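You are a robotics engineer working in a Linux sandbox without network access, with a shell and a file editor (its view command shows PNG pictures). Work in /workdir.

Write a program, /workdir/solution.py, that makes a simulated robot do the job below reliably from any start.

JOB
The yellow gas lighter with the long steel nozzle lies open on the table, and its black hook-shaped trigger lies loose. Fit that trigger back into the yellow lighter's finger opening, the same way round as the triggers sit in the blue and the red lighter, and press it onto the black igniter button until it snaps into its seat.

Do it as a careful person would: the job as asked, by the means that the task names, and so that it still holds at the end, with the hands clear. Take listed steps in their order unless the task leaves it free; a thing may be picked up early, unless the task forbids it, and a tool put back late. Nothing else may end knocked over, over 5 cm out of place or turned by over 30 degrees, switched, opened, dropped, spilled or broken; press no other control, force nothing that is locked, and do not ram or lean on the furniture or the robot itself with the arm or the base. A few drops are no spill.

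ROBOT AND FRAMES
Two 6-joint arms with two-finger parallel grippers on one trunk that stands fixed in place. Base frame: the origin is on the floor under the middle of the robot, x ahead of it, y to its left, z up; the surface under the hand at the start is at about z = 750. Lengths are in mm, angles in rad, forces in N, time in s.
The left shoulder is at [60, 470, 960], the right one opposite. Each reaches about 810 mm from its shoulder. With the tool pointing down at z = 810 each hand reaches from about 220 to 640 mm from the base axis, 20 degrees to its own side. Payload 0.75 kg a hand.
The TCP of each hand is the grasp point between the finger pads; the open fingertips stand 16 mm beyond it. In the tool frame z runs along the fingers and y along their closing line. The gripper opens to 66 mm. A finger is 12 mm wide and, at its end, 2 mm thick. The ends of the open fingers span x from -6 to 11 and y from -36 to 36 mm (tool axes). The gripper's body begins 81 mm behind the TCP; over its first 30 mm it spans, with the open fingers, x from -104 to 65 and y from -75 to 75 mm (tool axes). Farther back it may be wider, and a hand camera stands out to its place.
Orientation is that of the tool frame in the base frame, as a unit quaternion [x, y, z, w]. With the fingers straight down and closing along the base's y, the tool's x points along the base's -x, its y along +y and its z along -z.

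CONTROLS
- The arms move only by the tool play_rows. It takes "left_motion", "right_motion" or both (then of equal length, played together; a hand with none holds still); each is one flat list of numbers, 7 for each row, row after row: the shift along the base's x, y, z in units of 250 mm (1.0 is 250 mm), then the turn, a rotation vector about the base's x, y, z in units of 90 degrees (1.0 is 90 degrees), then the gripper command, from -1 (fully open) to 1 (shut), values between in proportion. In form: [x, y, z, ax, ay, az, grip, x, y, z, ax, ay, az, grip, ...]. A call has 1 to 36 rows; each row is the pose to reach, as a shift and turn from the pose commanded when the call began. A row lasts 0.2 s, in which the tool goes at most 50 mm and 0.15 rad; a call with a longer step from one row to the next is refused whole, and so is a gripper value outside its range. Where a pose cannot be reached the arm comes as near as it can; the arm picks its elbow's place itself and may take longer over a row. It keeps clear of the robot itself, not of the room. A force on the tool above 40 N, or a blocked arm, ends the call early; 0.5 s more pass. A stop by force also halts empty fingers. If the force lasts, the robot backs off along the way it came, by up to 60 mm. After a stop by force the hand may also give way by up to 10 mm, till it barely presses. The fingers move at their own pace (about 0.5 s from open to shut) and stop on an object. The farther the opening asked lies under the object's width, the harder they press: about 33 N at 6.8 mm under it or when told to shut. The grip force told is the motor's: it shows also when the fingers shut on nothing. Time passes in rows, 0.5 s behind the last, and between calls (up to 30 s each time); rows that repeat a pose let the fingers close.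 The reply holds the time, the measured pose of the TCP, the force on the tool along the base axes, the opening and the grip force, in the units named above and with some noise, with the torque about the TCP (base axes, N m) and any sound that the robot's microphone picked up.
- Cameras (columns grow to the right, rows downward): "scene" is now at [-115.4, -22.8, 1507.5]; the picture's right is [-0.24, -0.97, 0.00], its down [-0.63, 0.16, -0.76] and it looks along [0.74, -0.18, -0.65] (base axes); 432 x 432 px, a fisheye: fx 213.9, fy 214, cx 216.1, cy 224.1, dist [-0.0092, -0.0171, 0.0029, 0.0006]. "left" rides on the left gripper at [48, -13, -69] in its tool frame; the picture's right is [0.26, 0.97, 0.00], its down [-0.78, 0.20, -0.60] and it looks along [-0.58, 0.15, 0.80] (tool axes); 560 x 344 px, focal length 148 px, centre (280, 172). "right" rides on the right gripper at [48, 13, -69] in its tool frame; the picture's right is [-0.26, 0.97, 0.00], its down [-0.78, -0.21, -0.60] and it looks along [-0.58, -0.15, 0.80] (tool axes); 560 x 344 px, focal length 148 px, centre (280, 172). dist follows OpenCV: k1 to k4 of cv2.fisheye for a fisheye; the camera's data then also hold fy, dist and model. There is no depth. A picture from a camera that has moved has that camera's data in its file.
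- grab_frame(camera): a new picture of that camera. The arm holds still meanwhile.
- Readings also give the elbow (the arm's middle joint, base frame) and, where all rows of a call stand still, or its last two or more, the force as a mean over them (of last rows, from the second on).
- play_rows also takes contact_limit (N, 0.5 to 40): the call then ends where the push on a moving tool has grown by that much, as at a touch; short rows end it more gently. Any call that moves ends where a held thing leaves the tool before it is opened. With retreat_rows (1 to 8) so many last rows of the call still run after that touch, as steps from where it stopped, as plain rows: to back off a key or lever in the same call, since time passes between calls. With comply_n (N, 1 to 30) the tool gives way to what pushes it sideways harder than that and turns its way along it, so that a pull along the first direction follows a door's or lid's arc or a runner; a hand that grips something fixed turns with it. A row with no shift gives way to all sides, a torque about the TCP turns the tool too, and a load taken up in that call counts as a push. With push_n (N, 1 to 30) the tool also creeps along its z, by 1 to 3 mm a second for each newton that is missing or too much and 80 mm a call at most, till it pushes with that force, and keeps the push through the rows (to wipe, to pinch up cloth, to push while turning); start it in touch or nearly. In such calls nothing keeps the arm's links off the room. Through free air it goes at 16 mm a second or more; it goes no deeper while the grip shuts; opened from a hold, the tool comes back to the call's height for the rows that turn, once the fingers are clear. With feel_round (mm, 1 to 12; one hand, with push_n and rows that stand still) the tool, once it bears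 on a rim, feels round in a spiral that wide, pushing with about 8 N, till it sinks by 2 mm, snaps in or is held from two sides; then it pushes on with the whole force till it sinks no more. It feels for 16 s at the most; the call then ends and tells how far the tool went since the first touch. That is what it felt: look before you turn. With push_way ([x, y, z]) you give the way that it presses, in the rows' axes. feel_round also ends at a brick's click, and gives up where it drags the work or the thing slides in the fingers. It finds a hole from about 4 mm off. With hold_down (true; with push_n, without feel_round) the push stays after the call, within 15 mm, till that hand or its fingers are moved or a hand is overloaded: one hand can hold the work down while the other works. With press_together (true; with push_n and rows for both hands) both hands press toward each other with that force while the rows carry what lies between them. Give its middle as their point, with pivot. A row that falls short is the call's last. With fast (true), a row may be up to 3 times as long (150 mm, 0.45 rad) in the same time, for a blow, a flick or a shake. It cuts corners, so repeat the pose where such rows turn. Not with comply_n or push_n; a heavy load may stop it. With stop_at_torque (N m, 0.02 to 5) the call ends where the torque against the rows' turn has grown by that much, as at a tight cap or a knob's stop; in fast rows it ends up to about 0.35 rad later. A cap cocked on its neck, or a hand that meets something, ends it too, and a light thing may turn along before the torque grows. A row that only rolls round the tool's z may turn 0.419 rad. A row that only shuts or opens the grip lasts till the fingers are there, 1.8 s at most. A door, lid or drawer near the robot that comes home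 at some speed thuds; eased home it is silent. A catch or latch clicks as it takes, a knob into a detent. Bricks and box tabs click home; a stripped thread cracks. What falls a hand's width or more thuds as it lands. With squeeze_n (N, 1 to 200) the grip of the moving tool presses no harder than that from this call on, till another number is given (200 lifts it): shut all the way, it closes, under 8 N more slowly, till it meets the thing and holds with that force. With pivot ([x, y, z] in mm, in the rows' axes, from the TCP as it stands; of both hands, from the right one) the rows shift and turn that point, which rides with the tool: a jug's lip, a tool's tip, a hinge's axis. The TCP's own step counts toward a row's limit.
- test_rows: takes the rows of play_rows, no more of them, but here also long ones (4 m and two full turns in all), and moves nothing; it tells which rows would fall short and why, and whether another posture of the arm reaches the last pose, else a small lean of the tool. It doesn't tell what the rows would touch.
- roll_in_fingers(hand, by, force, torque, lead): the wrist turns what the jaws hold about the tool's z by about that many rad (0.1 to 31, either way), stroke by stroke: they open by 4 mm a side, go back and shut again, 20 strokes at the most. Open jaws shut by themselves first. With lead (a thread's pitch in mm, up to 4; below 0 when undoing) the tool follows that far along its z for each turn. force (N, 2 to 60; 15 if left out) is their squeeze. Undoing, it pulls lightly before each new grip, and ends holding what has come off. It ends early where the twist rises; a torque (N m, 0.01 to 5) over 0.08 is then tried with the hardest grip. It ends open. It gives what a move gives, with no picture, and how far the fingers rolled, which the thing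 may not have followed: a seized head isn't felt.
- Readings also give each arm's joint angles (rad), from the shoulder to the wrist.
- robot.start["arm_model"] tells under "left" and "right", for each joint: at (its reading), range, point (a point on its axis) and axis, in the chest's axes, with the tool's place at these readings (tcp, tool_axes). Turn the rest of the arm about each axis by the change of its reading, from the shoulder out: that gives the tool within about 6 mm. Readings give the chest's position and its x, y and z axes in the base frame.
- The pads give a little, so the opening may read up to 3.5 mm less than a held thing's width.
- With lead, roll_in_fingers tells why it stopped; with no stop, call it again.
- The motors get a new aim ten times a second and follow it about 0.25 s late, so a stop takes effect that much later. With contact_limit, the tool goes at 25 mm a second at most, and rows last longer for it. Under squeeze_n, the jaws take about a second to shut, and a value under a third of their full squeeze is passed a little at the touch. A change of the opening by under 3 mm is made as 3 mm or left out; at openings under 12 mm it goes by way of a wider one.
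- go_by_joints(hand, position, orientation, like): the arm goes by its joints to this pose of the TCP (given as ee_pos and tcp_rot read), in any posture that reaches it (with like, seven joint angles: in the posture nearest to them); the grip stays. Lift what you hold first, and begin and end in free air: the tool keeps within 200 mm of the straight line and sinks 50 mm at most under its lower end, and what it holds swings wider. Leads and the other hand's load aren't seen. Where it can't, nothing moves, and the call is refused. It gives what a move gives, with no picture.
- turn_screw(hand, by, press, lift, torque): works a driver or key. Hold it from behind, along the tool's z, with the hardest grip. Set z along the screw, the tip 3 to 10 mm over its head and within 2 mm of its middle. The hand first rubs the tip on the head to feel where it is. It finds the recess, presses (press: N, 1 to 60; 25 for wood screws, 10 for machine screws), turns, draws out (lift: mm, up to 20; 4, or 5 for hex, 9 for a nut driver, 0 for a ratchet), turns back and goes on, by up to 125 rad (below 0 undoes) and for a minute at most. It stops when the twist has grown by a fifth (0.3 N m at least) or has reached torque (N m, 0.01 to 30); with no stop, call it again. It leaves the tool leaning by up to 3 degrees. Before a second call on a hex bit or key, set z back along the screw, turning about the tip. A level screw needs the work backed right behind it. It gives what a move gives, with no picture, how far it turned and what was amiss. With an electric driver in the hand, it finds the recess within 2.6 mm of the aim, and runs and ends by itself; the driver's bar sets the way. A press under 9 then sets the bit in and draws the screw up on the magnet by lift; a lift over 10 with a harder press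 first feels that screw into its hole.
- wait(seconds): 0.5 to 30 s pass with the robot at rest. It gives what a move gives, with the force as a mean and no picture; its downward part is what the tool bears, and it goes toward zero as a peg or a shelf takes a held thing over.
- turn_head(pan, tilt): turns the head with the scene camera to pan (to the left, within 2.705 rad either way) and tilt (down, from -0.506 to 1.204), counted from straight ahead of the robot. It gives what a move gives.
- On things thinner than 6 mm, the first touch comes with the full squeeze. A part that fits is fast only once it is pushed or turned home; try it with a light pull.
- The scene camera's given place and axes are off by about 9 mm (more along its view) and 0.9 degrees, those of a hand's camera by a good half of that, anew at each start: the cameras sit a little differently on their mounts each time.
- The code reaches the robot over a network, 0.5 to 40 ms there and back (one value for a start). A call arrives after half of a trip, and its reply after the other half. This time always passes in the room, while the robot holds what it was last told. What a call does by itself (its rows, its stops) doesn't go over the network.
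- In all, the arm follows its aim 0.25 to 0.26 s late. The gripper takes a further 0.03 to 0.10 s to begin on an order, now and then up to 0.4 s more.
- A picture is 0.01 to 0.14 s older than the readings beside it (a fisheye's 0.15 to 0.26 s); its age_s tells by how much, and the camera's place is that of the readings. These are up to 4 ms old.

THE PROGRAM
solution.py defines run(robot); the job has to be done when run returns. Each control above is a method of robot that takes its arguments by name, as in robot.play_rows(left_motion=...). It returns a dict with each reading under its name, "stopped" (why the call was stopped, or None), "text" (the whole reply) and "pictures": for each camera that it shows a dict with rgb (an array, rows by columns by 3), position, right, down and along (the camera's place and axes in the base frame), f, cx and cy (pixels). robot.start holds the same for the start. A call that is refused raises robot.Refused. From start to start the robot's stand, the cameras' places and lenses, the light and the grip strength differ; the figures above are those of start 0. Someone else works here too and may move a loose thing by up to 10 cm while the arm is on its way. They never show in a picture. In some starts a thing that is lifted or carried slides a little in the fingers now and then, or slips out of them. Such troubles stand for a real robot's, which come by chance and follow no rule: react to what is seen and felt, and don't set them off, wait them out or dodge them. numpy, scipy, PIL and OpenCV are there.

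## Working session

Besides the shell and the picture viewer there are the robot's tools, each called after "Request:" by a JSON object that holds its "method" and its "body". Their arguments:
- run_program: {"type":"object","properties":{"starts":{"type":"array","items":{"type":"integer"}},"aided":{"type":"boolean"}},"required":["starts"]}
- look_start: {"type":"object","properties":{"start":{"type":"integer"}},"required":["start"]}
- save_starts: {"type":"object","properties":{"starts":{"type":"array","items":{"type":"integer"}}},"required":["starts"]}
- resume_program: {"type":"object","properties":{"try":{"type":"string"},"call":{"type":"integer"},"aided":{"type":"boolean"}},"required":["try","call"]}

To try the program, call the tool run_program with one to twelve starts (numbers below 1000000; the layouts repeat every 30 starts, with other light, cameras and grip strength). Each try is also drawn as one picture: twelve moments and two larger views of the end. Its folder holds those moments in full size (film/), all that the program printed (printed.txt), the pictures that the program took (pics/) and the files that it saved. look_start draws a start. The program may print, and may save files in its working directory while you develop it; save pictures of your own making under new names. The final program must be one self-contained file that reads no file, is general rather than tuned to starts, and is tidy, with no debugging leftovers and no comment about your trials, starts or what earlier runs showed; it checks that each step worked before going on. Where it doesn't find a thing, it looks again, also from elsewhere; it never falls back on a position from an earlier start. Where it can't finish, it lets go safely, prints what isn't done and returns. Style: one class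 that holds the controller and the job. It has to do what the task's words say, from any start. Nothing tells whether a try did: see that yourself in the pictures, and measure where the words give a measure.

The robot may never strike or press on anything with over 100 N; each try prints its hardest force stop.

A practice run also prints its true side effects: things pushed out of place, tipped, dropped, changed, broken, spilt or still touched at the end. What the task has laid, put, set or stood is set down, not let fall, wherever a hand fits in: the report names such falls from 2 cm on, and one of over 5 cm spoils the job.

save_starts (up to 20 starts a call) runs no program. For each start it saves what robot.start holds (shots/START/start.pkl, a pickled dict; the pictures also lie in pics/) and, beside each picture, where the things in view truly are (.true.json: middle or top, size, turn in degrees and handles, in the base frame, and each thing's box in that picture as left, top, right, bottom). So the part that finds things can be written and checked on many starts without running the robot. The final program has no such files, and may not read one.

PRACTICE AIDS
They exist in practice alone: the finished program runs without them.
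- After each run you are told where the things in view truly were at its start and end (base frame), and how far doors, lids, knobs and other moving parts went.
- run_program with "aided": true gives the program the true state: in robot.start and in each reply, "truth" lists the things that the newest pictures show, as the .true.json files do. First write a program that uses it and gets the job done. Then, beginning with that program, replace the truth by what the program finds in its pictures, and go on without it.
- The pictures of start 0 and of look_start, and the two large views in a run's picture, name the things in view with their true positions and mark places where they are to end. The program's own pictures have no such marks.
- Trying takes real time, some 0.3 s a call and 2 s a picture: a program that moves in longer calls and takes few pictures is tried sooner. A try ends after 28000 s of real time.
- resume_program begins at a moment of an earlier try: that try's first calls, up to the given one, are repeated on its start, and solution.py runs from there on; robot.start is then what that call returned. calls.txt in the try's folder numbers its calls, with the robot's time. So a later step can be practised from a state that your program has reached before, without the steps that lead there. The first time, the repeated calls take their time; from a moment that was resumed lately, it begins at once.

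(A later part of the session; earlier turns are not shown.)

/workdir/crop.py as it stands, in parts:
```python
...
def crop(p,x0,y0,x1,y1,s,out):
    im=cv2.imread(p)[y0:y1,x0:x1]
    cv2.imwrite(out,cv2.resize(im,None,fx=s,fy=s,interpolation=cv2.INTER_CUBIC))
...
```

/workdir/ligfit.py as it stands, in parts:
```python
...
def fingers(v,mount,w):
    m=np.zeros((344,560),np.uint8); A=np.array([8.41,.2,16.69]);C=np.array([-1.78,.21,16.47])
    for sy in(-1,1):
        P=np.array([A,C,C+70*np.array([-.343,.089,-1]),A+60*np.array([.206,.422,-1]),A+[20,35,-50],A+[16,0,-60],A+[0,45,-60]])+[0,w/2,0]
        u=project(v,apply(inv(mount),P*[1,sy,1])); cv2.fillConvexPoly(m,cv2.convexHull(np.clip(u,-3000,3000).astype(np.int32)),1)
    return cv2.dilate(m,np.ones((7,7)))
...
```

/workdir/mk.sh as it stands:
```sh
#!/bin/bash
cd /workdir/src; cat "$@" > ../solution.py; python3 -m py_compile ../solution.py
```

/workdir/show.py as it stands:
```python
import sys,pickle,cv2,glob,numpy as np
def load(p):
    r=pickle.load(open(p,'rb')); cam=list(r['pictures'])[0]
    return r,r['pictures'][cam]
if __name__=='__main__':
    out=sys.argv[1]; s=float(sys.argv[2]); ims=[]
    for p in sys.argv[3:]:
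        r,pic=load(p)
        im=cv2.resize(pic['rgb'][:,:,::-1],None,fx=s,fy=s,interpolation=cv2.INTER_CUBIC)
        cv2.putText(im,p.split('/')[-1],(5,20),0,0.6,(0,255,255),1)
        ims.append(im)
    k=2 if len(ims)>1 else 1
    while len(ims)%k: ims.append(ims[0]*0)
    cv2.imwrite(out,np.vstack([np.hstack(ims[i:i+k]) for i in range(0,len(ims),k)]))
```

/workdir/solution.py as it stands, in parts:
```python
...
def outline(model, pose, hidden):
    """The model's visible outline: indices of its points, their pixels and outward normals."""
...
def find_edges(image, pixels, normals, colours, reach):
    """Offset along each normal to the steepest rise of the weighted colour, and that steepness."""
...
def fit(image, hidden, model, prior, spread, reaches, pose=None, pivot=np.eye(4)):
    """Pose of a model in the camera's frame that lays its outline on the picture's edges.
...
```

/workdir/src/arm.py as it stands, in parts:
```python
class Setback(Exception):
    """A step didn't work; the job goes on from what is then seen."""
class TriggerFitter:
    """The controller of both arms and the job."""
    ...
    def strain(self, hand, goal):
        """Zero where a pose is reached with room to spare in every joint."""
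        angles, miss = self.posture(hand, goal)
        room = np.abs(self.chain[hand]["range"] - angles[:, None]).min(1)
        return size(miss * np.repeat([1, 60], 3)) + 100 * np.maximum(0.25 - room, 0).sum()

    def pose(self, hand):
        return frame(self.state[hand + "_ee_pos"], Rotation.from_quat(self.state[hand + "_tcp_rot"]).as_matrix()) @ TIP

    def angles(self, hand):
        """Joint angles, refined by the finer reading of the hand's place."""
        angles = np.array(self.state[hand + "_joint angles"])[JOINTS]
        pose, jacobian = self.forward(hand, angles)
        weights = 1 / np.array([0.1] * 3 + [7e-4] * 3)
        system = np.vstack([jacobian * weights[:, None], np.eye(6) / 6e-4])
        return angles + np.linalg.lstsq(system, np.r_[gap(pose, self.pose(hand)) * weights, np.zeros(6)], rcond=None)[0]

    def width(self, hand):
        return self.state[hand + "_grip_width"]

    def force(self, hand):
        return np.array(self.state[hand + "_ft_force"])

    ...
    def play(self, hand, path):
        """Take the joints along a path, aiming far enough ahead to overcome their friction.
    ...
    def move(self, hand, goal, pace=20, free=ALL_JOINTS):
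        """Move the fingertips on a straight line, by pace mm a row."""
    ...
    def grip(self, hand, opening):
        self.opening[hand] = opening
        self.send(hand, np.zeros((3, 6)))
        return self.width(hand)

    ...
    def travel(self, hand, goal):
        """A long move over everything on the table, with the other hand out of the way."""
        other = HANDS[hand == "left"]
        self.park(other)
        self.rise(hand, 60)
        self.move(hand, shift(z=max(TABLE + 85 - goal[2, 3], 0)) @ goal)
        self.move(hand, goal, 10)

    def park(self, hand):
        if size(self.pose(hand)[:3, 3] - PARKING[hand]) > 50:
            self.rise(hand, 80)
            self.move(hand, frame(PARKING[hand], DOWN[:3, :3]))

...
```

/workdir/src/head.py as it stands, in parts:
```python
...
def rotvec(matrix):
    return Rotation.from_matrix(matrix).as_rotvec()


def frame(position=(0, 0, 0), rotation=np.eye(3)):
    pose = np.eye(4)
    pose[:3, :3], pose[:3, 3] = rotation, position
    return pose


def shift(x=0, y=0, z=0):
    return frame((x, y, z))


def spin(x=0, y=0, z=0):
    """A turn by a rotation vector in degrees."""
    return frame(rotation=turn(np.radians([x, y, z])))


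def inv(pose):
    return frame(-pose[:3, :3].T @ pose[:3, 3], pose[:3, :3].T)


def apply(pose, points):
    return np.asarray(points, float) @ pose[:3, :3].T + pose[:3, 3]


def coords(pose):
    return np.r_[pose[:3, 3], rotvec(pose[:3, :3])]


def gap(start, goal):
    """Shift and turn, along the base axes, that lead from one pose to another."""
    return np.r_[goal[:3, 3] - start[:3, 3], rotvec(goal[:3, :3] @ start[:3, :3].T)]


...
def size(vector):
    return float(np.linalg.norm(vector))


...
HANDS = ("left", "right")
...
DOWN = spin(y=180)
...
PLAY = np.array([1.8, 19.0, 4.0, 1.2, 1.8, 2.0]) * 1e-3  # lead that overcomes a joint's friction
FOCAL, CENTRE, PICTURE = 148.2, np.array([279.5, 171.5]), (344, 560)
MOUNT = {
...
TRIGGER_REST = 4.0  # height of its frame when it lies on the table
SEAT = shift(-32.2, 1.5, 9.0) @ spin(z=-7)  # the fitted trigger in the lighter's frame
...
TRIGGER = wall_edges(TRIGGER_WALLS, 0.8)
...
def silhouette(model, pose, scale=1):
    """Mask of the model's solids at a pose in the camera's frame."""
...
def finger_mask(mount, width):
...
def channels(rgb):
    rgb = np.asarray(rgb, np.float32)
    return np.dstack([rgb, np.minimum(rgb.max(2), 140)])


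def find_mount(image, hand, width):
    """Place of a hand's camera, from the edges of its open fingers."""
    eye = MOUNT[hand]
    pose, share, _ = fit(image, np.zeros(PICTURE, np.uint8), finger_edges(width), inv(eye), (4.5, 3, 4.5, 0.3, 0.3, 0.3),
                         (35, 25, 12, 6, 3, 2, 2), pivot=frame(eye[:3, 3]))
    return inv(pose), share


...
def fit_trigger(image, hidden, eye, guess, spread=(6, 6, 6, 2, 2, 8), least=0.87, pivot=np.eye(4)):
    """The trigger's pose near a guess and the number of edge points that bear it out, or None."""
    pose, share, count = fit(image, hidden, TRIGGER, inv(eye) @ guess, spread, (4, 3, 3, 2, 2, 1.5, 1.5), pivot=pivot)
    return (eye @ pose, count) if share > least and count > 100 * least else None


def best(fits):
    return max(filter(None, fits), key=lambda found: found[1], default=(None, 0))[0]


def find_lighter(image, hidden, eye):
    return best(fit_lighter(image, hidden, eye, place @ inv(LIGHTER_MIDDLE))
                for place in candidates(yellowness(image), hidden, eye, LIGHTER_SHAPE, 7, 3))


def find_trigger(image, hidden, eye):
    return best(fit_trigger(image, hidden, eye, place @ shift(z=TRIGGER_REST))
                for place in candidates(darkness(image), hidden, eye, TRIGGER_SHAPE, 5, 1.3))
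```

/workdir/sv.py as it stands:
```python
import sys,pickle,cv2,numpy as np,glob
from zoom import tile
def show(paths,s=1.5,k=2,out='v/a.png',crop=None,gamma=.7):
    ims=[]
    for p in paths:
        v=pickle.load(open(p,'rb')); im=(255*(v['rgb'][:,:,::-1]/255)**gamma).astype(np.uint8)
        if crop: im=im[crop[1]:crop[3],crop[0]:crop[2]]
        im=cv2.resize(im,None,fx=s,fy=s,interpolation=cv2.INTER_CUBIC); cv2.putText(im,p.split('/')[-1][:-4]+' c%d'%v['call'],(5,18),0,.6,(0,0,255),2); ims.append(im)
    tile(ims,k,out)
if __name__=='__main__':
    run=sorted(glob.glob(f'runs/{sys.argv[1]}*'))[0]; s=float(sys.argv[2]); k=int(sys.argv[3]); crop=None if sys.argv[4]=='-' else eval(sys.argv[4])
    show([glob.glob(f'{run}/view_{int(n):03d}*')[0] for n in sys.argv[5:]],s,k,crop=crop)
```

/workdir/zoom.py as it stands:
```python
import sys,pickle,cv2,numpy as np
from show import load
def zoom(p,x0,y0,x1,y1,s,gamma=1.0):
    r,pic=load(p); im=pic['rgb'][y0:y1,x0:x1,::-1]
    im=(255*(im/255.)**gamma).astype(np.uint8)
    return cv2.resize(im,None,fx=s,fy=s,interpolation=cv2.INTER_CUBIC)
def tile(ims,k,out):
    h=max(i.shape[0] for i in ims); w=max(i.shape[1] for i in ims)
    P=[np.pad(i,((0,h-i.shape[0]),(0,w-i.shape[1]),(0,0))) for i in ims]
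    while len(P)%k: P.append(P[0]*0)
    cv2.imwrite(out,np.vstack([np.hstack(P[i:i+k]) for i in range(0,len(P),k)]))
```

```bash
cd /workdir; python3 - <<'E'
p='src/head.py'; t=open(p).read()
t=t.replace('''FOCAL, CENTRE''','''PARKING = {"left": (290, 330, 940), "right": (290, -330, 940)}
LOOKOUTS = [(hand, (x, y * side, 900)) for y in (60, 220) for x in (380, 280) for hand, side in zip(HANDS, (1, -1))]
FOCAL, CENTRE''',1)
open(p,'w').write(t)
E
cat > src/job.py <<'E'
    def calibrate(self, hand):
        image = channels(self.robot.start["pictures"][hand]["rgb"])
        mount, share = find_mount(image, hand, self.width(hand))
        if share > 0.5:
            self.mount[hand] = mount

    def search(self, find, name):
        """Look for a thing from where the hands are, then from above each part of the table."""
        for hand, place in [(hand, None) for hand in HANDS] + LOOKOUTS:
            if place is not None:
                self.travel(hand, frame(place, DOWN[:3, :3]))
            found = find(*self.look(hand))
            if found is not None:
                return found
        raise Setback(f"the {name} is nowhere to be seen")

    @staticmethod
    def follow(view, guess, fit_near, find, name):
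        """A thing's pose in a new view: near its last one, else anywhere."""
        found = best([fit_near(*view, guess)])
        found = find(*view) if found is None else found
        if found is None:
            raise Setback(f"the {name} is no longer where it was")
        return found

    def see_lighter(self, view):
        """Update the lighter's pose and tell how far its seat has moved."""
        before, self.lighter = self.lighter, self.follow(view, self.lighter, fit_lighter, find_lighter, "lighter")
        return size(gap(before @ SEAT, self.lighter @ SEAT)[:3])

    def see_trigger(self, view):
        before, self.trigger = self.trigger, self.follow(view, self.trigger, fit_trigger, find_trigger, "trigger")
        return size(gap(before, self.trigger)[:3])

    def see_held(self, hand):
        """Update the trigger's place in the fingers. Returns the view, with the trigger hidden in it."""
        image, hidden, eye = self.look(hand)
        found = fit_trigger(image, hidden, eye, self.pose(hand) @ self.held, (1.5, 1.5, 0.2, 4, 1, 4), 0.6, shift(-6.3, 8, 1))
        if found is None or not 8.5 < self.width(hand) < 14.5:
            raise Setback("the trigger isn't held as it should be")
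        self.held = inv(self.pose(hand)) @ found[0]
        return image, hidden | cv2.dilate(silhouette(TRIGGER, inv(eye) @ found[0]), np.ones((5, 5))), eye

    def see_seat(self, hand):
        """Shift and turn of the trigger from its seat, or None if it isn't near there."""
        view = self.look(hand)
        self.see_lighter(view)
        found = fit_trigger(*view, self.lighter @ SEAT, (3, 3, 1, 5, 3, 8), 0.65)
        return None if found is None else coords(inv(self.lighter @ SEAT) @ found[0])

    # The job

    def choose(self, stance, places):
        """The hand, and its stance to the trigger, that reaches these places of the trigger with most ease."""
        options = [(sum(self.strain(hand, place @ stance(side, lean)) for place in places) + abs(lean) / 2 + 4 * (side != SIDE[stance]),
                    hand, side, lean) for hand in HANDS for side in (1, -1) for lean in range(-30, 31, 5)]
        cost, hand, side, lean = min(options)
        print("choose", cost, hand, side, lean)
        return hand, stance(side, lean)

    def hover(self, hand, stance):
        """Bring a hand over the seat and see the lighter from close by."""
        for _ in range(4):
            self.travel(hand, self.lighter @ SEAT @ shift(z=55) @ stance)
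            if self.see_lighter(self.look(hand)) < 30:
                return
        raise Setback("the lighter doesn't stay in place")

    def pick(self, hand, stance):
        """Straddle the trigger, feel for the table, grip and lift."""
        self.travel(hand, self.trigger @ shift(z=60) @ stance)
        self.grip(hand, 30)
        for height in (35, 18, 8):
            if self.see_trigger(self.look(hand)) > 30:
                raise Setback("the trigger has moved")
            self.move(hand, self.trigger @ shift(z=height) @ stance, 8)
        self.see_trigger(self.look(hand))
        self.settle(hand, self.trigger @ shift(z=6) @ stance, (1, 2))
        up = self.trigger[:3, 2]
        self.touch(hand, -up, 20)
        view = self.look(hand)
        self.see_trigger(view)
        tips = apply(self.pose(hand), [(x, y * self.width(hand) / 2, 0) for x in (-5, 5) for y in (-1, 1)])
        error = ((tips - self.trigger[:3, 3]) @ up).min() + TRIGGER_REST
        print("touch error", error)
        if abs(error) > 6:
            raise Setback("the fingers didn't reach the table beside the trigger")
        ray = self.trigger[:3, 3] - view[2][:3, 3]
        self.trigger = shift(*ray * error / (ray @ up)) @ self.trigger
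        self.move(hand, self.trigger @ stance, 4)
        self.settle(hand, self.trigger @ stance, (0.8, 0.7))
        self.held = inv(self.pose(hand)) @ self.trigger
        self.grip(hand, 0)
        self.see_held(hand)
        self.move(hand, shift(*24 * up) @ self.pose(hand), 6)
        self.see_held(hand)

    def insert(self, hand):
        """Carry the trigger over the opening, lower it onto its seat and let go."""
        def goal(height):
            return self.lighter @ SEAT @ shift(z=height) @ inv(self.held)

        self.move(hand, goal(22), 10)
        for height in (20, 12, 7, 7, 2.5):
            self.see_lighter(self.see_held(hand))
            self.settle(hand, goal(height), (0.5, 0.7) if height < 10 else (1.5, 2))
        self.see_lighter(self.see_held(hand))
        self.grip(hand, 21)
        self.held = None
        self.move(hand, shift(*20 * self.lighter[:3, 2]) @ self.pose(hand), 5)
        self.grip(hand, 40)
        print("seat", self.see_seat(hand))

    def press(self, hand, stance):
        """Press on the trigger with shut fingers, harder and harder, until it snaps in."""
        self.grip(hand, 0)
        for height in (25, 12, 6):
            self.settle(hand, self.lighter @ SEAT @ shift(z=height) @ stance, (0.5, 0.7) if height < 10 else (1.5, 2))
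            print("seat", self.see_seat(hand))
        self.settle(hand, self.lighter @ SEAT @ shift(z=5) @ stance, (0.5, 1))
        up = self.lighter[:3, 2]
        self.touch(hand, -up, 12)
        steps = 0
        while not self.snapped and steps < 16 and self.force(hand) @ up < 34:
            self.nudge(hand, -3 * up)
            steps += 1
        self.nudge(hand, 3 * steps * up)
        self.move(hand, shift(*20 * up) @ self.pose(hand), 5)
        self.grip(hand, 40)
        print("seat", self.see_seat(hand), self.snapped)

    def run(self):
        for hand in HANDS:
            self.calibrate(hand)
        self.lighter = self.search(find_lighter, "yellow lighter")
        self.trigger = self.search(find_trigger, "trigger")
        hand, stance = self.choose(holding, [self.trigger, self.lighter @ SEAT])
        self.hover(hand, stance)
        self.pick(hand, stance)
        self.insert(hand)
        hand, stance = self.choose(pressing, [self.lighter @ SEAT])
        self.hover(hand, stance)
        self.press(hand, stance)
        self.park(hand)

E
cat > src/dbg.py <<'E'

import pickle, traceback
np.set_printoptions(precision=1, suppress=True, linewidth=170)
def deg(T): return np.r_[T[:3,3], np.degrees(rotvec(T[:3,:3]))]
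class Dbg(TriggerFitter):
    def __init__(s, robot):
        s.n=0; s.calls=0; s.log=[]; super().__init__(robot)
    def note(s, reply):
        s.calls+=1
        if reply.get('heard') or reply.get('stopped'): print('   call',s.calls,'HEARD',reply.get('heard'),'STOPPED',reply.get('stopped'))
        return super().note(reply)
    def keep(s,tag):
        pickle.dump({k:v for k,v in s.__dict__.items() if k!='robot'},open(f'state_{tag}.pkl','wb')); print('KEPT',tag,'after call',s.calls)
    def load(s,path):
        r=s.robot; s.__dict__.update(pickle.load(open(path,'rb'))); s.robot=r; s.state.update(r.start)
    def look(s,hand):
        v=super().look(hand); s.n+=1
        pickle.dump(dict(rgb=v[0][...,:3].astype(np.uint8),hand=hand,pose=s.pose(hand),mount=s.mount[hand],width=s.width(hand),truth=s.state.get('truth'),call=s.calls,lighter=s.lighter,trigger=s.trigger,held=s.held),open(f'view_{s.n:03d}_{hand}.pkl','wb'))
        return v
    def true(s,name):
        c=[t for t in s.state.get('truth',[]) if t['name']==name and t['centre'][1]>-250]
        return c[0] if c else None
    def tru(s):
        t=s.true('lighter trigger'); b=s.true('yellow lighter igniter button'); l=s.true('gas lighter')
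        if t and l:
            d=spin(z=-l['yaw'])[:3,:3]@(np.array(t['centre'])-l['centre'])
            return 'TRUE rel %s yaw %.0f tilt %s %s L %s %.0f btn %s'%(d.round(1),t['yaw']-l['yaw']+100.7,t['tilt'],t['foot_top_z'],l['centre'][:2],l['yaw'],b and b['now'])
        return 'TRUE %s %s'%(t and (t['centre'],t['yaw'],t['tilt']),l and (l['centre'],l['yaw'])) if t or l else ''
    def see_lighter(s,view):
        r=super().see_lighter(view); print(s.calls,'v%d'%s.n,'lighter',deg(s.lighter),'moved %.1f'%r,s.tru()); return r
    def see_trigger(s,view):
        r=super().see_trigger(view); print(s.calls,'v%d'%s.n,'trigger',deg(s.trigger),'moved %.1f'%r,s.tru()); return r
    def see_held(s,h):
        r=super().see_held(h); print(s.calls,'v%d'%s.n,'held',deg(inv(s.held)@inv(s.stance)),'w',s.width(h),'seat',deg(inv(s.lighter@SEAT)@s.pose(h)@s.held)); return r
    def see_seat(s,h):
        r=super().see_seat(h); print(s.calls,'v%d'%s.n,'seat',None if r is None else np.r_[r[:3],np.degrees(r[3:])]); return r
    def pick(s,h,stance):
        s.stance=stance; s.keep('pick'); return super().pick(h,stance)
    def insert(s,h):
        s.keep('insert'); return super().insert(h)
    def press(s,h,stance):
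        s.stance=stance; s.keep('press'); return super().press(h,stance)
    def nudge(s,h,way):
        super().nudge(h,way); R=s.lighter[:3,:3].T
        print(s.calls,'nudge',way,'at',deg(inv(s.lighter@SEAT)@s.pose(h)@inv(s.stance)),'F',R@s.force(h))
    def settle(s,h,goal,*a,**k):
        n=s.calls; r=super().settle(h,goal,*a,**k); e=gap(goal,s.pose(h)); print(s.calls,'  settle',s.calls-n,e[:3],np.degrees(e[3:])); return r
    def touch(s,h,*a):
        n=s.calls; p=s.pose(h); r=super().touch(h,*a); print(s.calls,'  touch',s.calls-n,gap(p,s.pose(h))[:3],s.pose(h)[:3,3],'F',s.force(h)); return r

E
cat > src/r1.py <<'E'
SIDE={holding:-1,pressing:1}
def run(robot):
    c=Dbg(robot)
    try: c.run()
    except Exception: print(traceback.format_exc())
E
sed -i 's/print("seat", self.see_seat(hand), self.snapped)/self.see_seat(hand)/; s/print("seat", self.see_seat(hand))/self.see_seat(hand)/' src/job.py
./mk.sh head.py arm.py job.py dbg.py r1.py
cat > t13.py <<'E'
import pickle,numpy as np,time,json
from solution import *
class R: pass
for s in range(30):
    r=R(); r.start=pickle.load(open(f'shots/{s}/start.pkl','rb')); c=TriggerFitter(r); out=[]
    for h in HANDS:
        im=channels(r.start['pictures'][h]['rgb']); m,sh=find_mount(im,h,c.width(h)); v=(im,finger_mask(m,c.width(h)),c.pose(h)@m)
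        L=find_lighter(*v); T=find_trigger(*v); out.append('%s %.2f L %s T %s'%(h[0],sh,None if L is None else deg(L)[[0,1,2,5]].round(),None if T is None else deg(T)[[0,1,2,5]].round()))
    print(s,*out)
E
time python3 t13.py
```

```text
0 l 0.97 L None T [374.  13. 753.  11.] r 0.99 L None T [385.   4. 763.  10.]
1 l 0.95 L [383.  21. 754.   1.] T None r 0.95 L None T [423. -92. 763.  14.]
2 l 0.98 L None T [443.  11. 753.  15.] r 0.98 L [397.  99. 750.  -2.] T None
3 l 0.99 L [391.  78. 752.   3.] T [448. -10. 749.  15.] r 1.00 L [373.  60. 771.  -7.] T None
4 l 0.99 L None T [382.  37. 749.  11.] r 0.94 L [349.  89. 754.  -6.] T [394.  -3. 750.   7.]
5 l 0.99 L [377.  -3. 759.  -1.] T [428. -98. 758.  11.] r 0.98 L None T [432. -90. 764.  12.]
6 l 0.95 L None T [438.   1. 759.  11.] r 1.00 L [393.  84. 755.  -9.] T [431. -10. 758.   6.]
7 l 1.00 L None T [429. -37. 757.  11.] r 0.92 L None T [426. -45. 750.  12.]
8 l 0.95 L None T None r 0.99 L None T None
9 l 0.99 L [383.   1. 753.  -2.] T [432. -91. 760.  11.] r 0.98 L None T [440. -84. 766.   8.]
10 l 0.99 L None T [445.  16. 748.  11.] r 0.99 L None T [417.  21. 767.  10.]
11 l 0.96 L [377.  71. 749.  -1.] T [430. -24. 742.  12.] r 0.98 L [377.  51. 755.  -3.] T None
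12 l 0.98 L [348. 119. 756.  -1.] T [396.  26. 750.  12.] r 1.00 L [342.  78. 742.  -5.] T None
13 l 0.97 L None T [425. -79. 752.  11.] r 0.99 L None T [438. -89. 761.  10.]
14 l 0.98 L [401.  96. 775.   4.] T [460.  -2. 767.  18.] r 0.99 L [382.  82. 746.  -9.] T [418. -14. 755.   7.]
15 l 0.96 L [388.  43. 753.  -5.] T [437. -54. 754.   8.] r 0.98 L None T [430. -53. 758.  11.]
16 l 0.97 L None T [379.  -0. 759.  11.] r 0.99 L None T [384.  24. 764.   9.]
17 l 0.98 L [366.   1. 765.   1.] T [421. -95. 758.  12.] r 0.97 L None T [430. -74. 770.  11.]
18 l 1.00 L [390. 113. 752.  -1.] T [442.  20. 752.  11.] r 0.95 L [402.  91. 752.  -6.] T [ 596. -272.  754.    1.]
19 l 0.99 L [388.  63. 750.  -1.] T [438. -30. 750.  11.] r 1.00 L None T [443. -38. 761.   2.]
20 l 1.00 L [387.  13. 751.   2.] T [441. -77. 753.  14.] r 0.98 L None T [427. -72. 766.  14.]
21 l 0.99 L None T [423.   9. 767.  10.] r 1.00 L [379.  99. 754.   2.] T None
22 l 0.98 L [382.  63. 756.  -3.] T [429. -35. 750.   8.] r 0.97 L None T [426. -43. 756.  11.]
23 l 1.00 L None T [442. -70. 751.  14.] r 0.97 L None T [417. -94. 758.  16.]
24 l 0.97 L [378. 114. 760.   6.] T [439.  24. 752.  18.] r 0.97 L [381.  90. 750.  -2.] T None
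25 l 0.99 L None T [429. -29. 753.  10.] r 0.99 L [377.  54. 756.   2.] T None
26 l 0.99 L None T [430. -85. 753.  10.] r 0.95 L [377.  -8. 760.  -3.] T [426. -97. 763.  11.]
27 l 1.00 L None T [432.  34. 739.   6.] r 1.00 L [391.  86. 744.  -2.] T None
28 l 0.97 L [364.  58. 754.  -6.] T [406. -39. 752.   6.] r 0.99 L [380.  64. 763.  -2.] T None
29 l 0.98 L [389.  55. 754.  -3.] T None r 0.92 L None T [442. -45. 760.  10.]
real	1m6.560s
user	1m6.292s
sys	0m0.488s
```

Request:
{"method": "run_program", "body": {"starts": [0], "aided": true}}

```text
start 0: the program ran to its end; ended at 91 s after 66 calls; force stops 0; side effects: lighter trigger is still touched; picture: runs/038_start0/film.png
truly, at the start (base frame, mm): yellow lighter igniter button middle [277.0, 111.0, 759.0], slid to -0.0 (shut 0.0, open 4.0); lighter trigger middle [385.0, 13.0, 754.0], turned -90.0 degrees; ignition wire middle [305.0, 108.0, 761.0]; gas lighter middle [331.0, 105.0, 757.0], turned 0.0 degrees; gas hose middle [298.0, 105.0, 756.0]; yellow lighter gas lever middle [266.0, 101.0, 761.0], slid to -0.0 (shut 0.0, open 4.0); tape roll middle [572.0, 345.0, 763.0], turned -70.0 degrees; lighter cover middle [548.0, 184.0, 755.0], turned 58.0 degrees; small screwdriver middle [575.0, -7.0, 758.0], turned 51.0 degrees; tweezers middle [505.0, 476.0, 754.0], turned -8.0 degrees; lighter cover middle [525.0, -243.0, 764.0], turned 3.0 degrees; lighter trigger middle [548.0, -239.0, 759.0], turned -90.0 degrees; gas lighter middle [581.0, -240.0, 757.0], turned 3.0 degrees; pliers middle [498.0, 562.0, 758.0], turned -22.0 degrees; tape tile middle [635.0, 425.0, 751.0], turned -82.0 degrees; lighter collar middle [640.0, -16.0, 759.0], turned -174.0 degrees
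truly, at the end (base frame, mm): yellow lighter igniter button middle [276.0, 111.0, 759.0], slid to -0.0 (shut 0.0, open 4.0); lighter trigger middle [300.0, 105.0, 766.0], turned -109.0 degrees; ignition wire middle [304.0, 108.0, 761.0]; gas hose middle [296.0, 105.0, 756.0]; gas lighter middle [330.0, 105.0, 757.0], turned 0.0 degrees; yellow lighter gas lever middle [265.0, 101.0, 761.0], slid to -0.0 (shut 0.0, open 4.0); yellow lighter flame lever middle [256.0, 88.0, 759.0], turned to 0.0 degrees (shut -14.0, open 14.0); lighter cover middle [548.0, 184.0, 755.0], turned 58.0 degrees; small screwdriver middle [575.0, -7.0, 758.0], turned 51.0 degrees; lace mat middle [600.0, 100.0, 750.0], its own corners [[476.0, 273.0, 750.0], [476.0, -73.0, 750.0], [724.0, -74.0, 750.0], [724.0, 273.0, 750.0]], 100% lying open; lighter cover middle [535.0, -317.0, 764.0], turned -4.0 degrees; lighter cover middle [525.0, -243.0, 764.0], turned 3.0 degrees; gas lighter middle [592.0, -320.0, 757.0], turned -4.0 degrees; gas lighter middle [581.0, -240.0, 757.0], turned 3.0 degrees; candle snuffer middle [486.0, -517.0, 766.0], turned -78.0 degrees; tape roll middle [572.0, 345.0, 763.0], turned -70.0 degrees
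truly, parts that move: yellow lighter igniter button slides from 0 (shut) to 4 (open) mm: -0 at the start, -0 to -0 on the way, -0 at the end; yellow lighter gas lever slides from 0 (shut) to 4 (open) mm: -0 at the start, -0 to -0 on the way, -0 at the end; yellow lighter flame lever turns from -14 (shut) to 14 (open) degrees: 0 at the start, 0 to 0 on the way, 0 at the end
settle 1 [ 0.7 -0.4 -0.5] [ 0.7  0.5 -0.1]
37   touch 4 [ 0.4  1.3 -9. ] [379.6  25.7 751.4] F [-9.6 13.2 19.4]
38 v12 trigger [386.8  16.4 754.3   0.9   2.5  11.4] moved 0.7 TRUE rel [ 54. -92.  -3.] yaw 11 tilt 0 [750.0, 758.0] L [331.0, 105.0] 0 btn None
touch error 0.5549655755360283
41   settle 2 [-0.4  0.5 -0.5] [0.6 0.4 0.2]
43 v13 held [ 0.6  0.3 -0.7  0.8  1.   0.8] w 11.8 seat [ 97.7 -83.3  -0.1  -1.5   1.   18.3]
45 v14 held [ 0.6  0.3 -0.6  0.8  1.1  0.9] w 11.8 seat [ 97.8 -83.1  21.2  -1.2   1.   18. ]
KEPT insert after call 45
47 v15 held [ 0.7  0.4 -0.7  1.4  1.1  1.4] w 11.8 seat [ 2.2 -3.1 33.8 -1.6 -0.1 -0.3]
47 v15 lighter [332.7 109.2 751.5   1.9   0.4  -0.8] moved 0.8 TRUE rel [-30.  -2.  36.] yaw -8 tilt 0 [789.0, 798.0] L [331.0, 105.0] 0 btn -0.0
49   settle 2 [-0.3  0.2  0.3] [-1.4 -0.8 -0.3]
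50 v16 held [ 0.7  0.4 -0.5  0.8  1.1  1. ] w 11.8 seat [-0.4  0.2 20.5 -0.7 -1.   0.1]
50 v16 lighter [333.  109.3 751.    1.4   0.7  -0.8] moved 0.5 TRUE rel [-32.   1.  23.] yaw -8 tilt 2 [776.0, 785.0] L [331.0, 105.0] 0 btn -0.0
52   settle 2 [ 0.2 -1.1  0.3] [-0.  -0.4 -0.2]
53 v17 held [ 0.7  0.4 -0.5  1.2  0.8  1.1] w 11.8 seat [ 0.3 -1.1 12.4 -0.3 -0.1 -0.2]
53 v17 lighter [333.1 108.8 751.5   1.2   0.4  -0.9] moved 0.6 TRUE rel [-32.   1.  15.] yaw -8 tilt 1 [767.0, 776.0] L [331.0, 105.0] 0 btn None
56   settle 3 [-0.  -0.2  0.2] [-0.8 -0.4 -0. ]
57 v18 held [ 0.7  0.3 -0.6  1.   0.6  1.3] w 11.8 seat [-0.  -0.2  7.5 -0.6 -0.2 -0.3]
57 v18 lighter [333.2 109.3 750.6   1.4   0.5  -0.7] moved 0.9 TRUE rel [-32.   1.  11.] yaw -8 tilt 1 [763.0, 772.0] L [331.0, 105.0] 0 btn None
65   settle 8 [ 0.8 -1.1 -0.3] [-1.2 -0.7  0.2]
Traceback (most recent call last):
  File "solution.py", line 779, in run
    try: c.run()
         ~~~~~^^
  File "solution.py", line 720, in run
    self.insert(hand)
    ~~~~~~~~~~~^^^^^^
  File "solution.py", line 765, in insert
    s.keep('insert'); return super().insert(h)
                             ~~~~~~~~~~~~~~^^^
  File "solution.py", line 685, in insert
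    self.see_lighter(self.see_held(hand))
                     ~~~~~~~~~~~~~^^^^^^
  File "solution.py", line 759, in see_held
    r=super().see_held(h); print(s.calls,'v%d'%s.n,'held',deg(inv(s.held)@inv(s.stance)),'w',s.width(h),'seat',deg(inv(s.lighter@SEAT)@s.pose(h)@s.held)); return r
  File "solution.py", line 620, in see_held
    raise Setback("the trigger isn't held as it should be")
<run_path>.Setback: the trigger isn't held as it should be
```

```bash
cd /workdir; head -32 runs/038_start0/printed.txt | cut -c1-200; rm -f v/a.png; python3 sv.py 038 2.2 3 "(160,80,400,260)" 11 13 15 17 18 19
```

```text
choose 0.0003248258753837602 left -1 0
22 v7 lighter [332.3 110.1 751.    2.2   0.9  -0.6] moved 2.5 TRUE rel [ 54. -92.  -3.] yaw 11 tilt 0 [750.0, 758.0] L [331.0, 105.0] 0 btn -0.0
KEPT pick after call 22
26 v8 trigger [384.5  17.8 753.6   1.9   0.9  11.5] moved 8.5 TRUE rel [ 54. -92.  -3.] yaw 11 tilt 0 [750.0, 758.0] L [331.0, 105.0] 0 btn None
28 v9 trigger [385.5  17.  754.2   1.    2.   11.2] moved 1.4 TRUE rel [ 54. -92.  -3.] yaw 11 tilt 0 [750.0, 758.0] L [331.0, 105.0] 0 btn None
30 v10 trigger [385.9  16.9 754.    1.3   2.9  11.4] moved 0.5 TRUE rel [ 54. -92.  -3.] yaw 11 tilt 0 [750.0, 758.0] L [331.0, 105.0] 0 btn None
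32 v11 trigger [386.2  16.7 754.5   0.4   2.7  11.3] moved 0.6 TRUE rel [ 54. -92.  -3.] yaw 11 tilt 0 [750.0, 758.0] L [331.0, 105.0] 0 btn None
33   settle 1 [ 0.7 -0.4 -0.5] [ 0.7  0.5 -0.1]
37   touch 4 [ 0.4  1.3 -9. ] [379.6  25.7 751.4] F [-9.6 13.2 19.4]
38 v12 trigger [386.8  16.4 754.3   0.9   2.5  11.4] moved 0.7 TRUE rel [ 54. -92.  -3.] yaw 11 tilt 0 [750.0, 758.0] L [331.0, 105.0] 0 btn None
touch error 0.5549655755360283
41   settle 2 [-0.4  0.5 -0.5] [0.6 0.4 0.2]
43 v13 held [ 0.6  0.3 -0.7  0.8  1.   0.8] w 11.8 seat [ 97.7 -83.3  -0.1  -1.5   1.   18.3]
45 v14 held [ 0.6  0.3 -0.6  0.8  1.1  0.9] w 11.8 seat [ 97.8 -83.1  21.2  -1.2   1.   18. ]
KEPT insert after call 45
47 v15 held [ 0.7  0.4 -0.7  1.4  1.1  1.4] w 11.8 seat [ 2.2 -3.1 33.8 -1.6 -0.1 -0.3]
47 v15 lighter [332.7 109.2 751.5   1.9   0.4  -0.8] moved 0.8 TRUE rel [-30.  -2.  36.] yaw -8 tilt 0 [789.0, 798.0] L [331.0, 105.0] 0 btn -0.0
49   settle 2 [-0.3  0.2  0.3] [-1.4 -0.8 -0.3]
50 v16 held [ 0.7  0.4 -0.5  0.8  1.1  1. ] w 11.8 seat [-0.4  0.2 20.5 -0.7 -1.   0.1]
50 v16 lighter [333.  109.3 751.    1.4   0.7  -0.8] moved 0.5 TRUE rel [-32.   1.  23.] yaw -8 tilt 2 [776.0, 785.0] L [331.0, 105.0] 0 btn -0.0
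52   settle 2 [ 0.2 -1.1  0.3] [-0.  -0.4 -0.2]
53 v17 held [ 0.7  0.4 -0.5  1.2  0.8  1.1] w 11.8 seat [ 0.3 -1.1 12.4 -0.3 -0.1 -0.2]
53 v17 lighter [333.1 108.8 751.5   1.2   0.4  -0.9] moved 0.6 TRUE rel [-32.   1.  15.] yaw -8 tilt 1 [767.0, 776.0] L [331.0, 105.0] 0 btn None
56   settle 3 [-0.  -0.2  0.2] [-0.8 -0.4 -0. ]
57 v18 held [ 0.7  0.3 -0.6  1.   0.6  1.3] w 11.8 seat [-0.  -0.2  7.5 -0.6 -0.2 -0.3]
57 v18 lighter [333.2 109.3 750.6   1.4   0.5  -0.7] moved 0.9 TRUE rel [-32.   1.  11.] yaw -8 tilt 1 [763.0, 772.0] L [331.0, 105.0] 0 btn None
65   settle 8 [ 0.8 -1.1 -0.3] [-1.2 -0.7  0.2]
Traceback (most recent call last):
  File "solution.py", line 779, in run
    try: c.run()
         ~~~~~^^
  File "solution.py", line 720, in run
```

View /workdir/v/a.png

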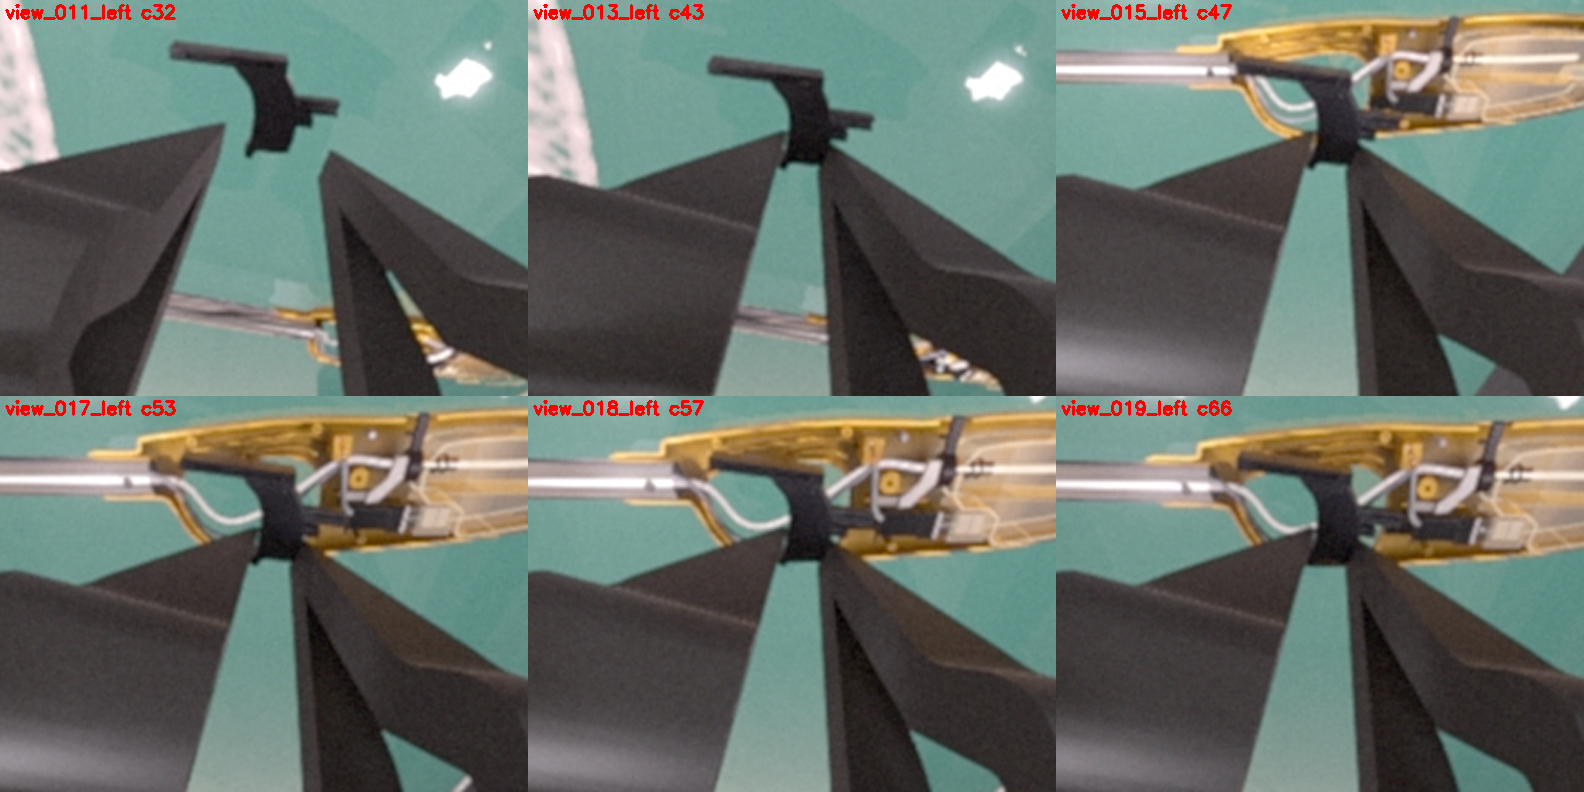

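```bash
cd /workdir; cat > t14.py <<'E'
import pickle,glob,sys,cv2,numpy as np
import solution as S
from solution import *
from zoom import tile
def draw(im,items,crop,s):
    o=cv2.resize((255*(im[crop[1]:crop[3],crop[0]:crop[2],2::-1]/255)**.6).astype(np.uint8),None,fx=s,fy=s,interpolation=cv2.INTER_CUBIC)
    for model,P,hid in items:
        i,px,n=outline(model,P,hid)
        if len(i)==0: continue
        off,sl=find_edges(im,px,n,model['colour'][i],2); good=(sl>4)&(np.abs(off)<.7)
        for p,g in zip(px,good): cv2.circle(o,tuple(np.round(((p-crop[:2])+.5)*s-.5).astype(int)),2,(0,255,0) if g else (0,0,255),-1)
    return o
if __name__=='__main__':
    ims=[]
    for n in sys.argv[2:]:
        v=pickle.load(open(glob.glob(f'runs/{sys.argv[1]}*/view_{int(n):03d}*')[0],'rb')); im=channels(v['rgb']); hid=finger_mask(v['mount'],v['width'])
        P,sh,c=fit(im,hid,TRIGGER,inv(v['mount'])@v['held'],(1.5,1.5,.2,4,1,4),(4,3,3,2,2,1.5,1.5),pivot=shift(-6.3,8,1)); print(n,round(sh,2),c,deg(inv(v['held'])@v['mount']@P),v['width'])
        ims.append(draw(im,[(TRIGGER,P,hid)],(220,95,340,175),6.5))
    tile(ims,2,'v/a.png')
E
rm -f v/a.png; python3 t14.py 038 14 16 18 19
```

```text
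14 1.0 138 [ 0.   0.  -0.1 -0.  -0.1 -0.1] 11.8
16 0.8 109 [-0.  -0.  -0.1  0.6  0.   0.4] 11.8
18 0.69 95 [-0.   0.1  0.1  0.2  0.2 -0.2] 11.8
19 0.56 76 [-0.  -0.  -0.   0.9 -0.6  0.2] 11.8
```

View /workdir/v/a.png

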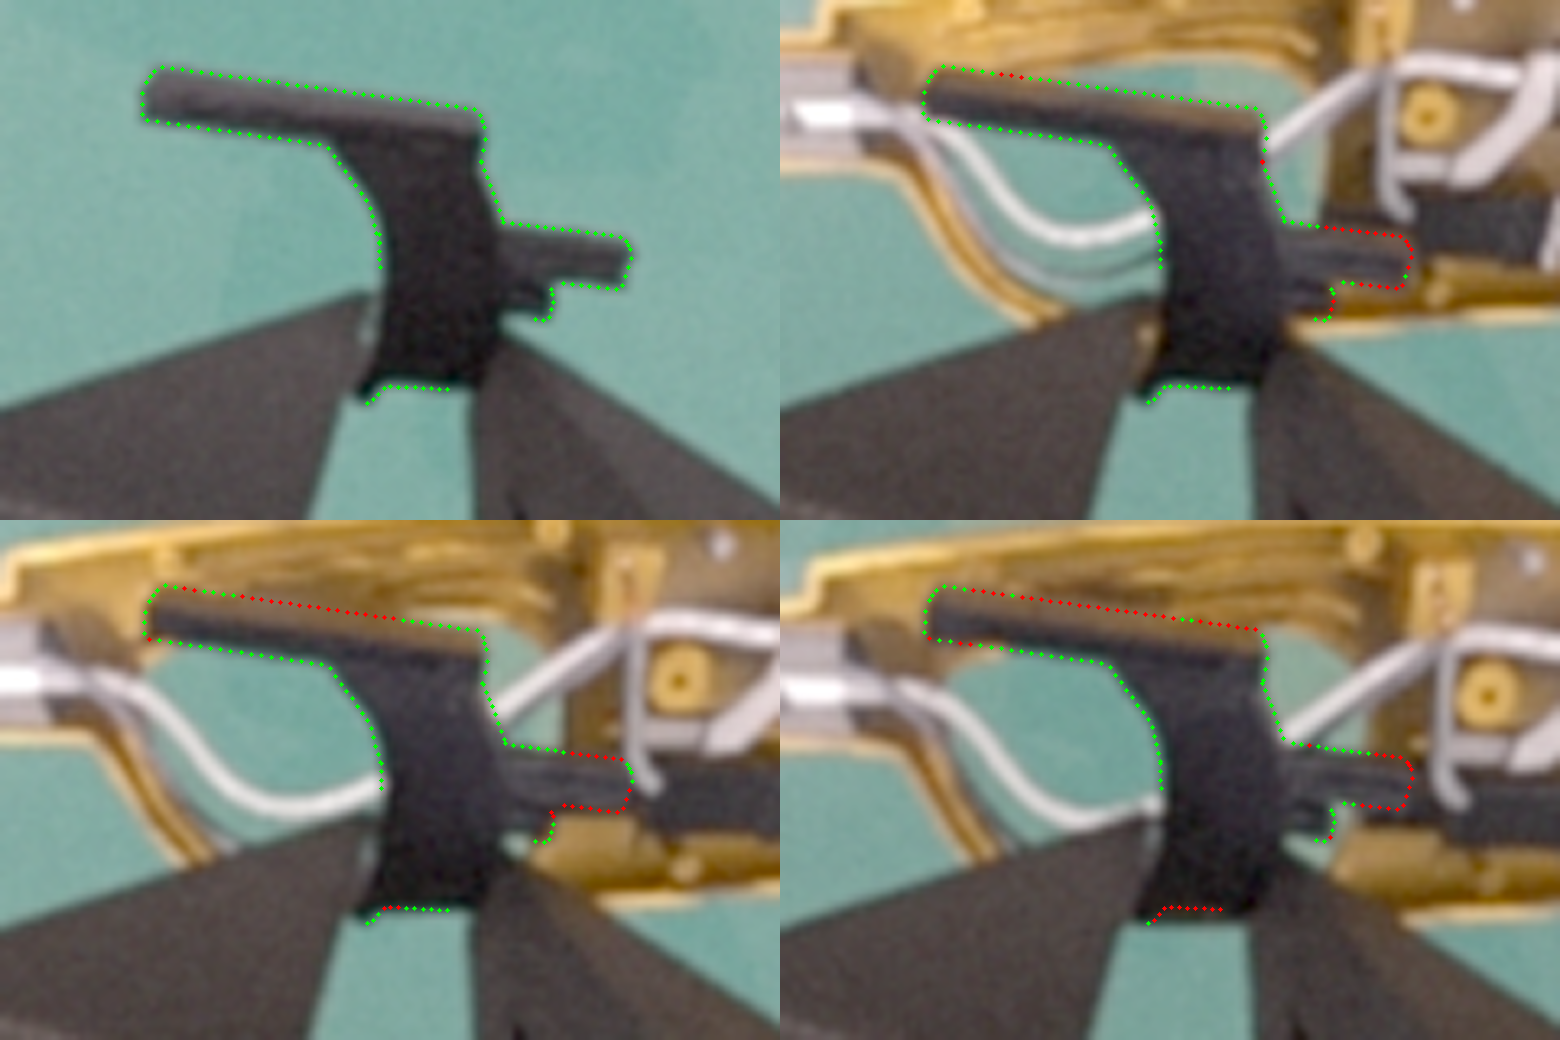

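```bash
cd /workdir; python3 - <<'E'
p='src/job.py'; t=open(p).read()
t=t.replace("(1.5, 1.5, 0.2, 4, 1, 4), 0.6,","(1.5, 1.5, 0.2, 4, 1, 4), 0.4,")
t=t.replace('''        for height in (20, 12, 7, 7, 2.5):
            self.see_lighter(self.see_held(hand))
            self.settle(hand, goal(height), (0.5, 0.7) if height < 10 else (1.5, 2))
''','''        for height, tolerance in ((20, (2, 3)), (12, (1, 2)), (7, (0.6, 2)), (2.5, (0.8, 1))):
            self.see_lighter(self.see_held(hand))
            self.settle(hand, goal(height), tolerance)
''')
t=t.replace("(3, 3, 1, 5, 3, 8), 0.65)","(3, 3, 1, 5, 3, 8), 0.45)")
t=t.replace("(0.5, 0.7) if height < 10 else (1.5, 2))\n            self.see_seat","(0.7, 2) if height < 10 else (1.5, 3))\n            self.see_seat").replace("shift(z=5) @ stance, (0.5, 1))","shift(z=5) @ stance, (0.6, 2))")
open(p,'w').write(t)
p='src/dbg.py'; t=open(p).read()
t+='''    def play(s,hand,path):
        q=s.angles(hand); l=s.lead[hand].copy(); super().play(hand,path)
        s.log.append(dict(hand=hand,q0=q,path=np.array(path),q1=s.angles(hand),lead=l,lead1=s.lead[hand].copy(),F=s.force(hand),call=s.calls))
        pickle.dump(s.log,open('plays.pkl','wb'))

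'''
open(p,'w').write(t)
E
./mk.sh head.py arm.py job.py dbg.py r1.py
```

```text
(no output)
```

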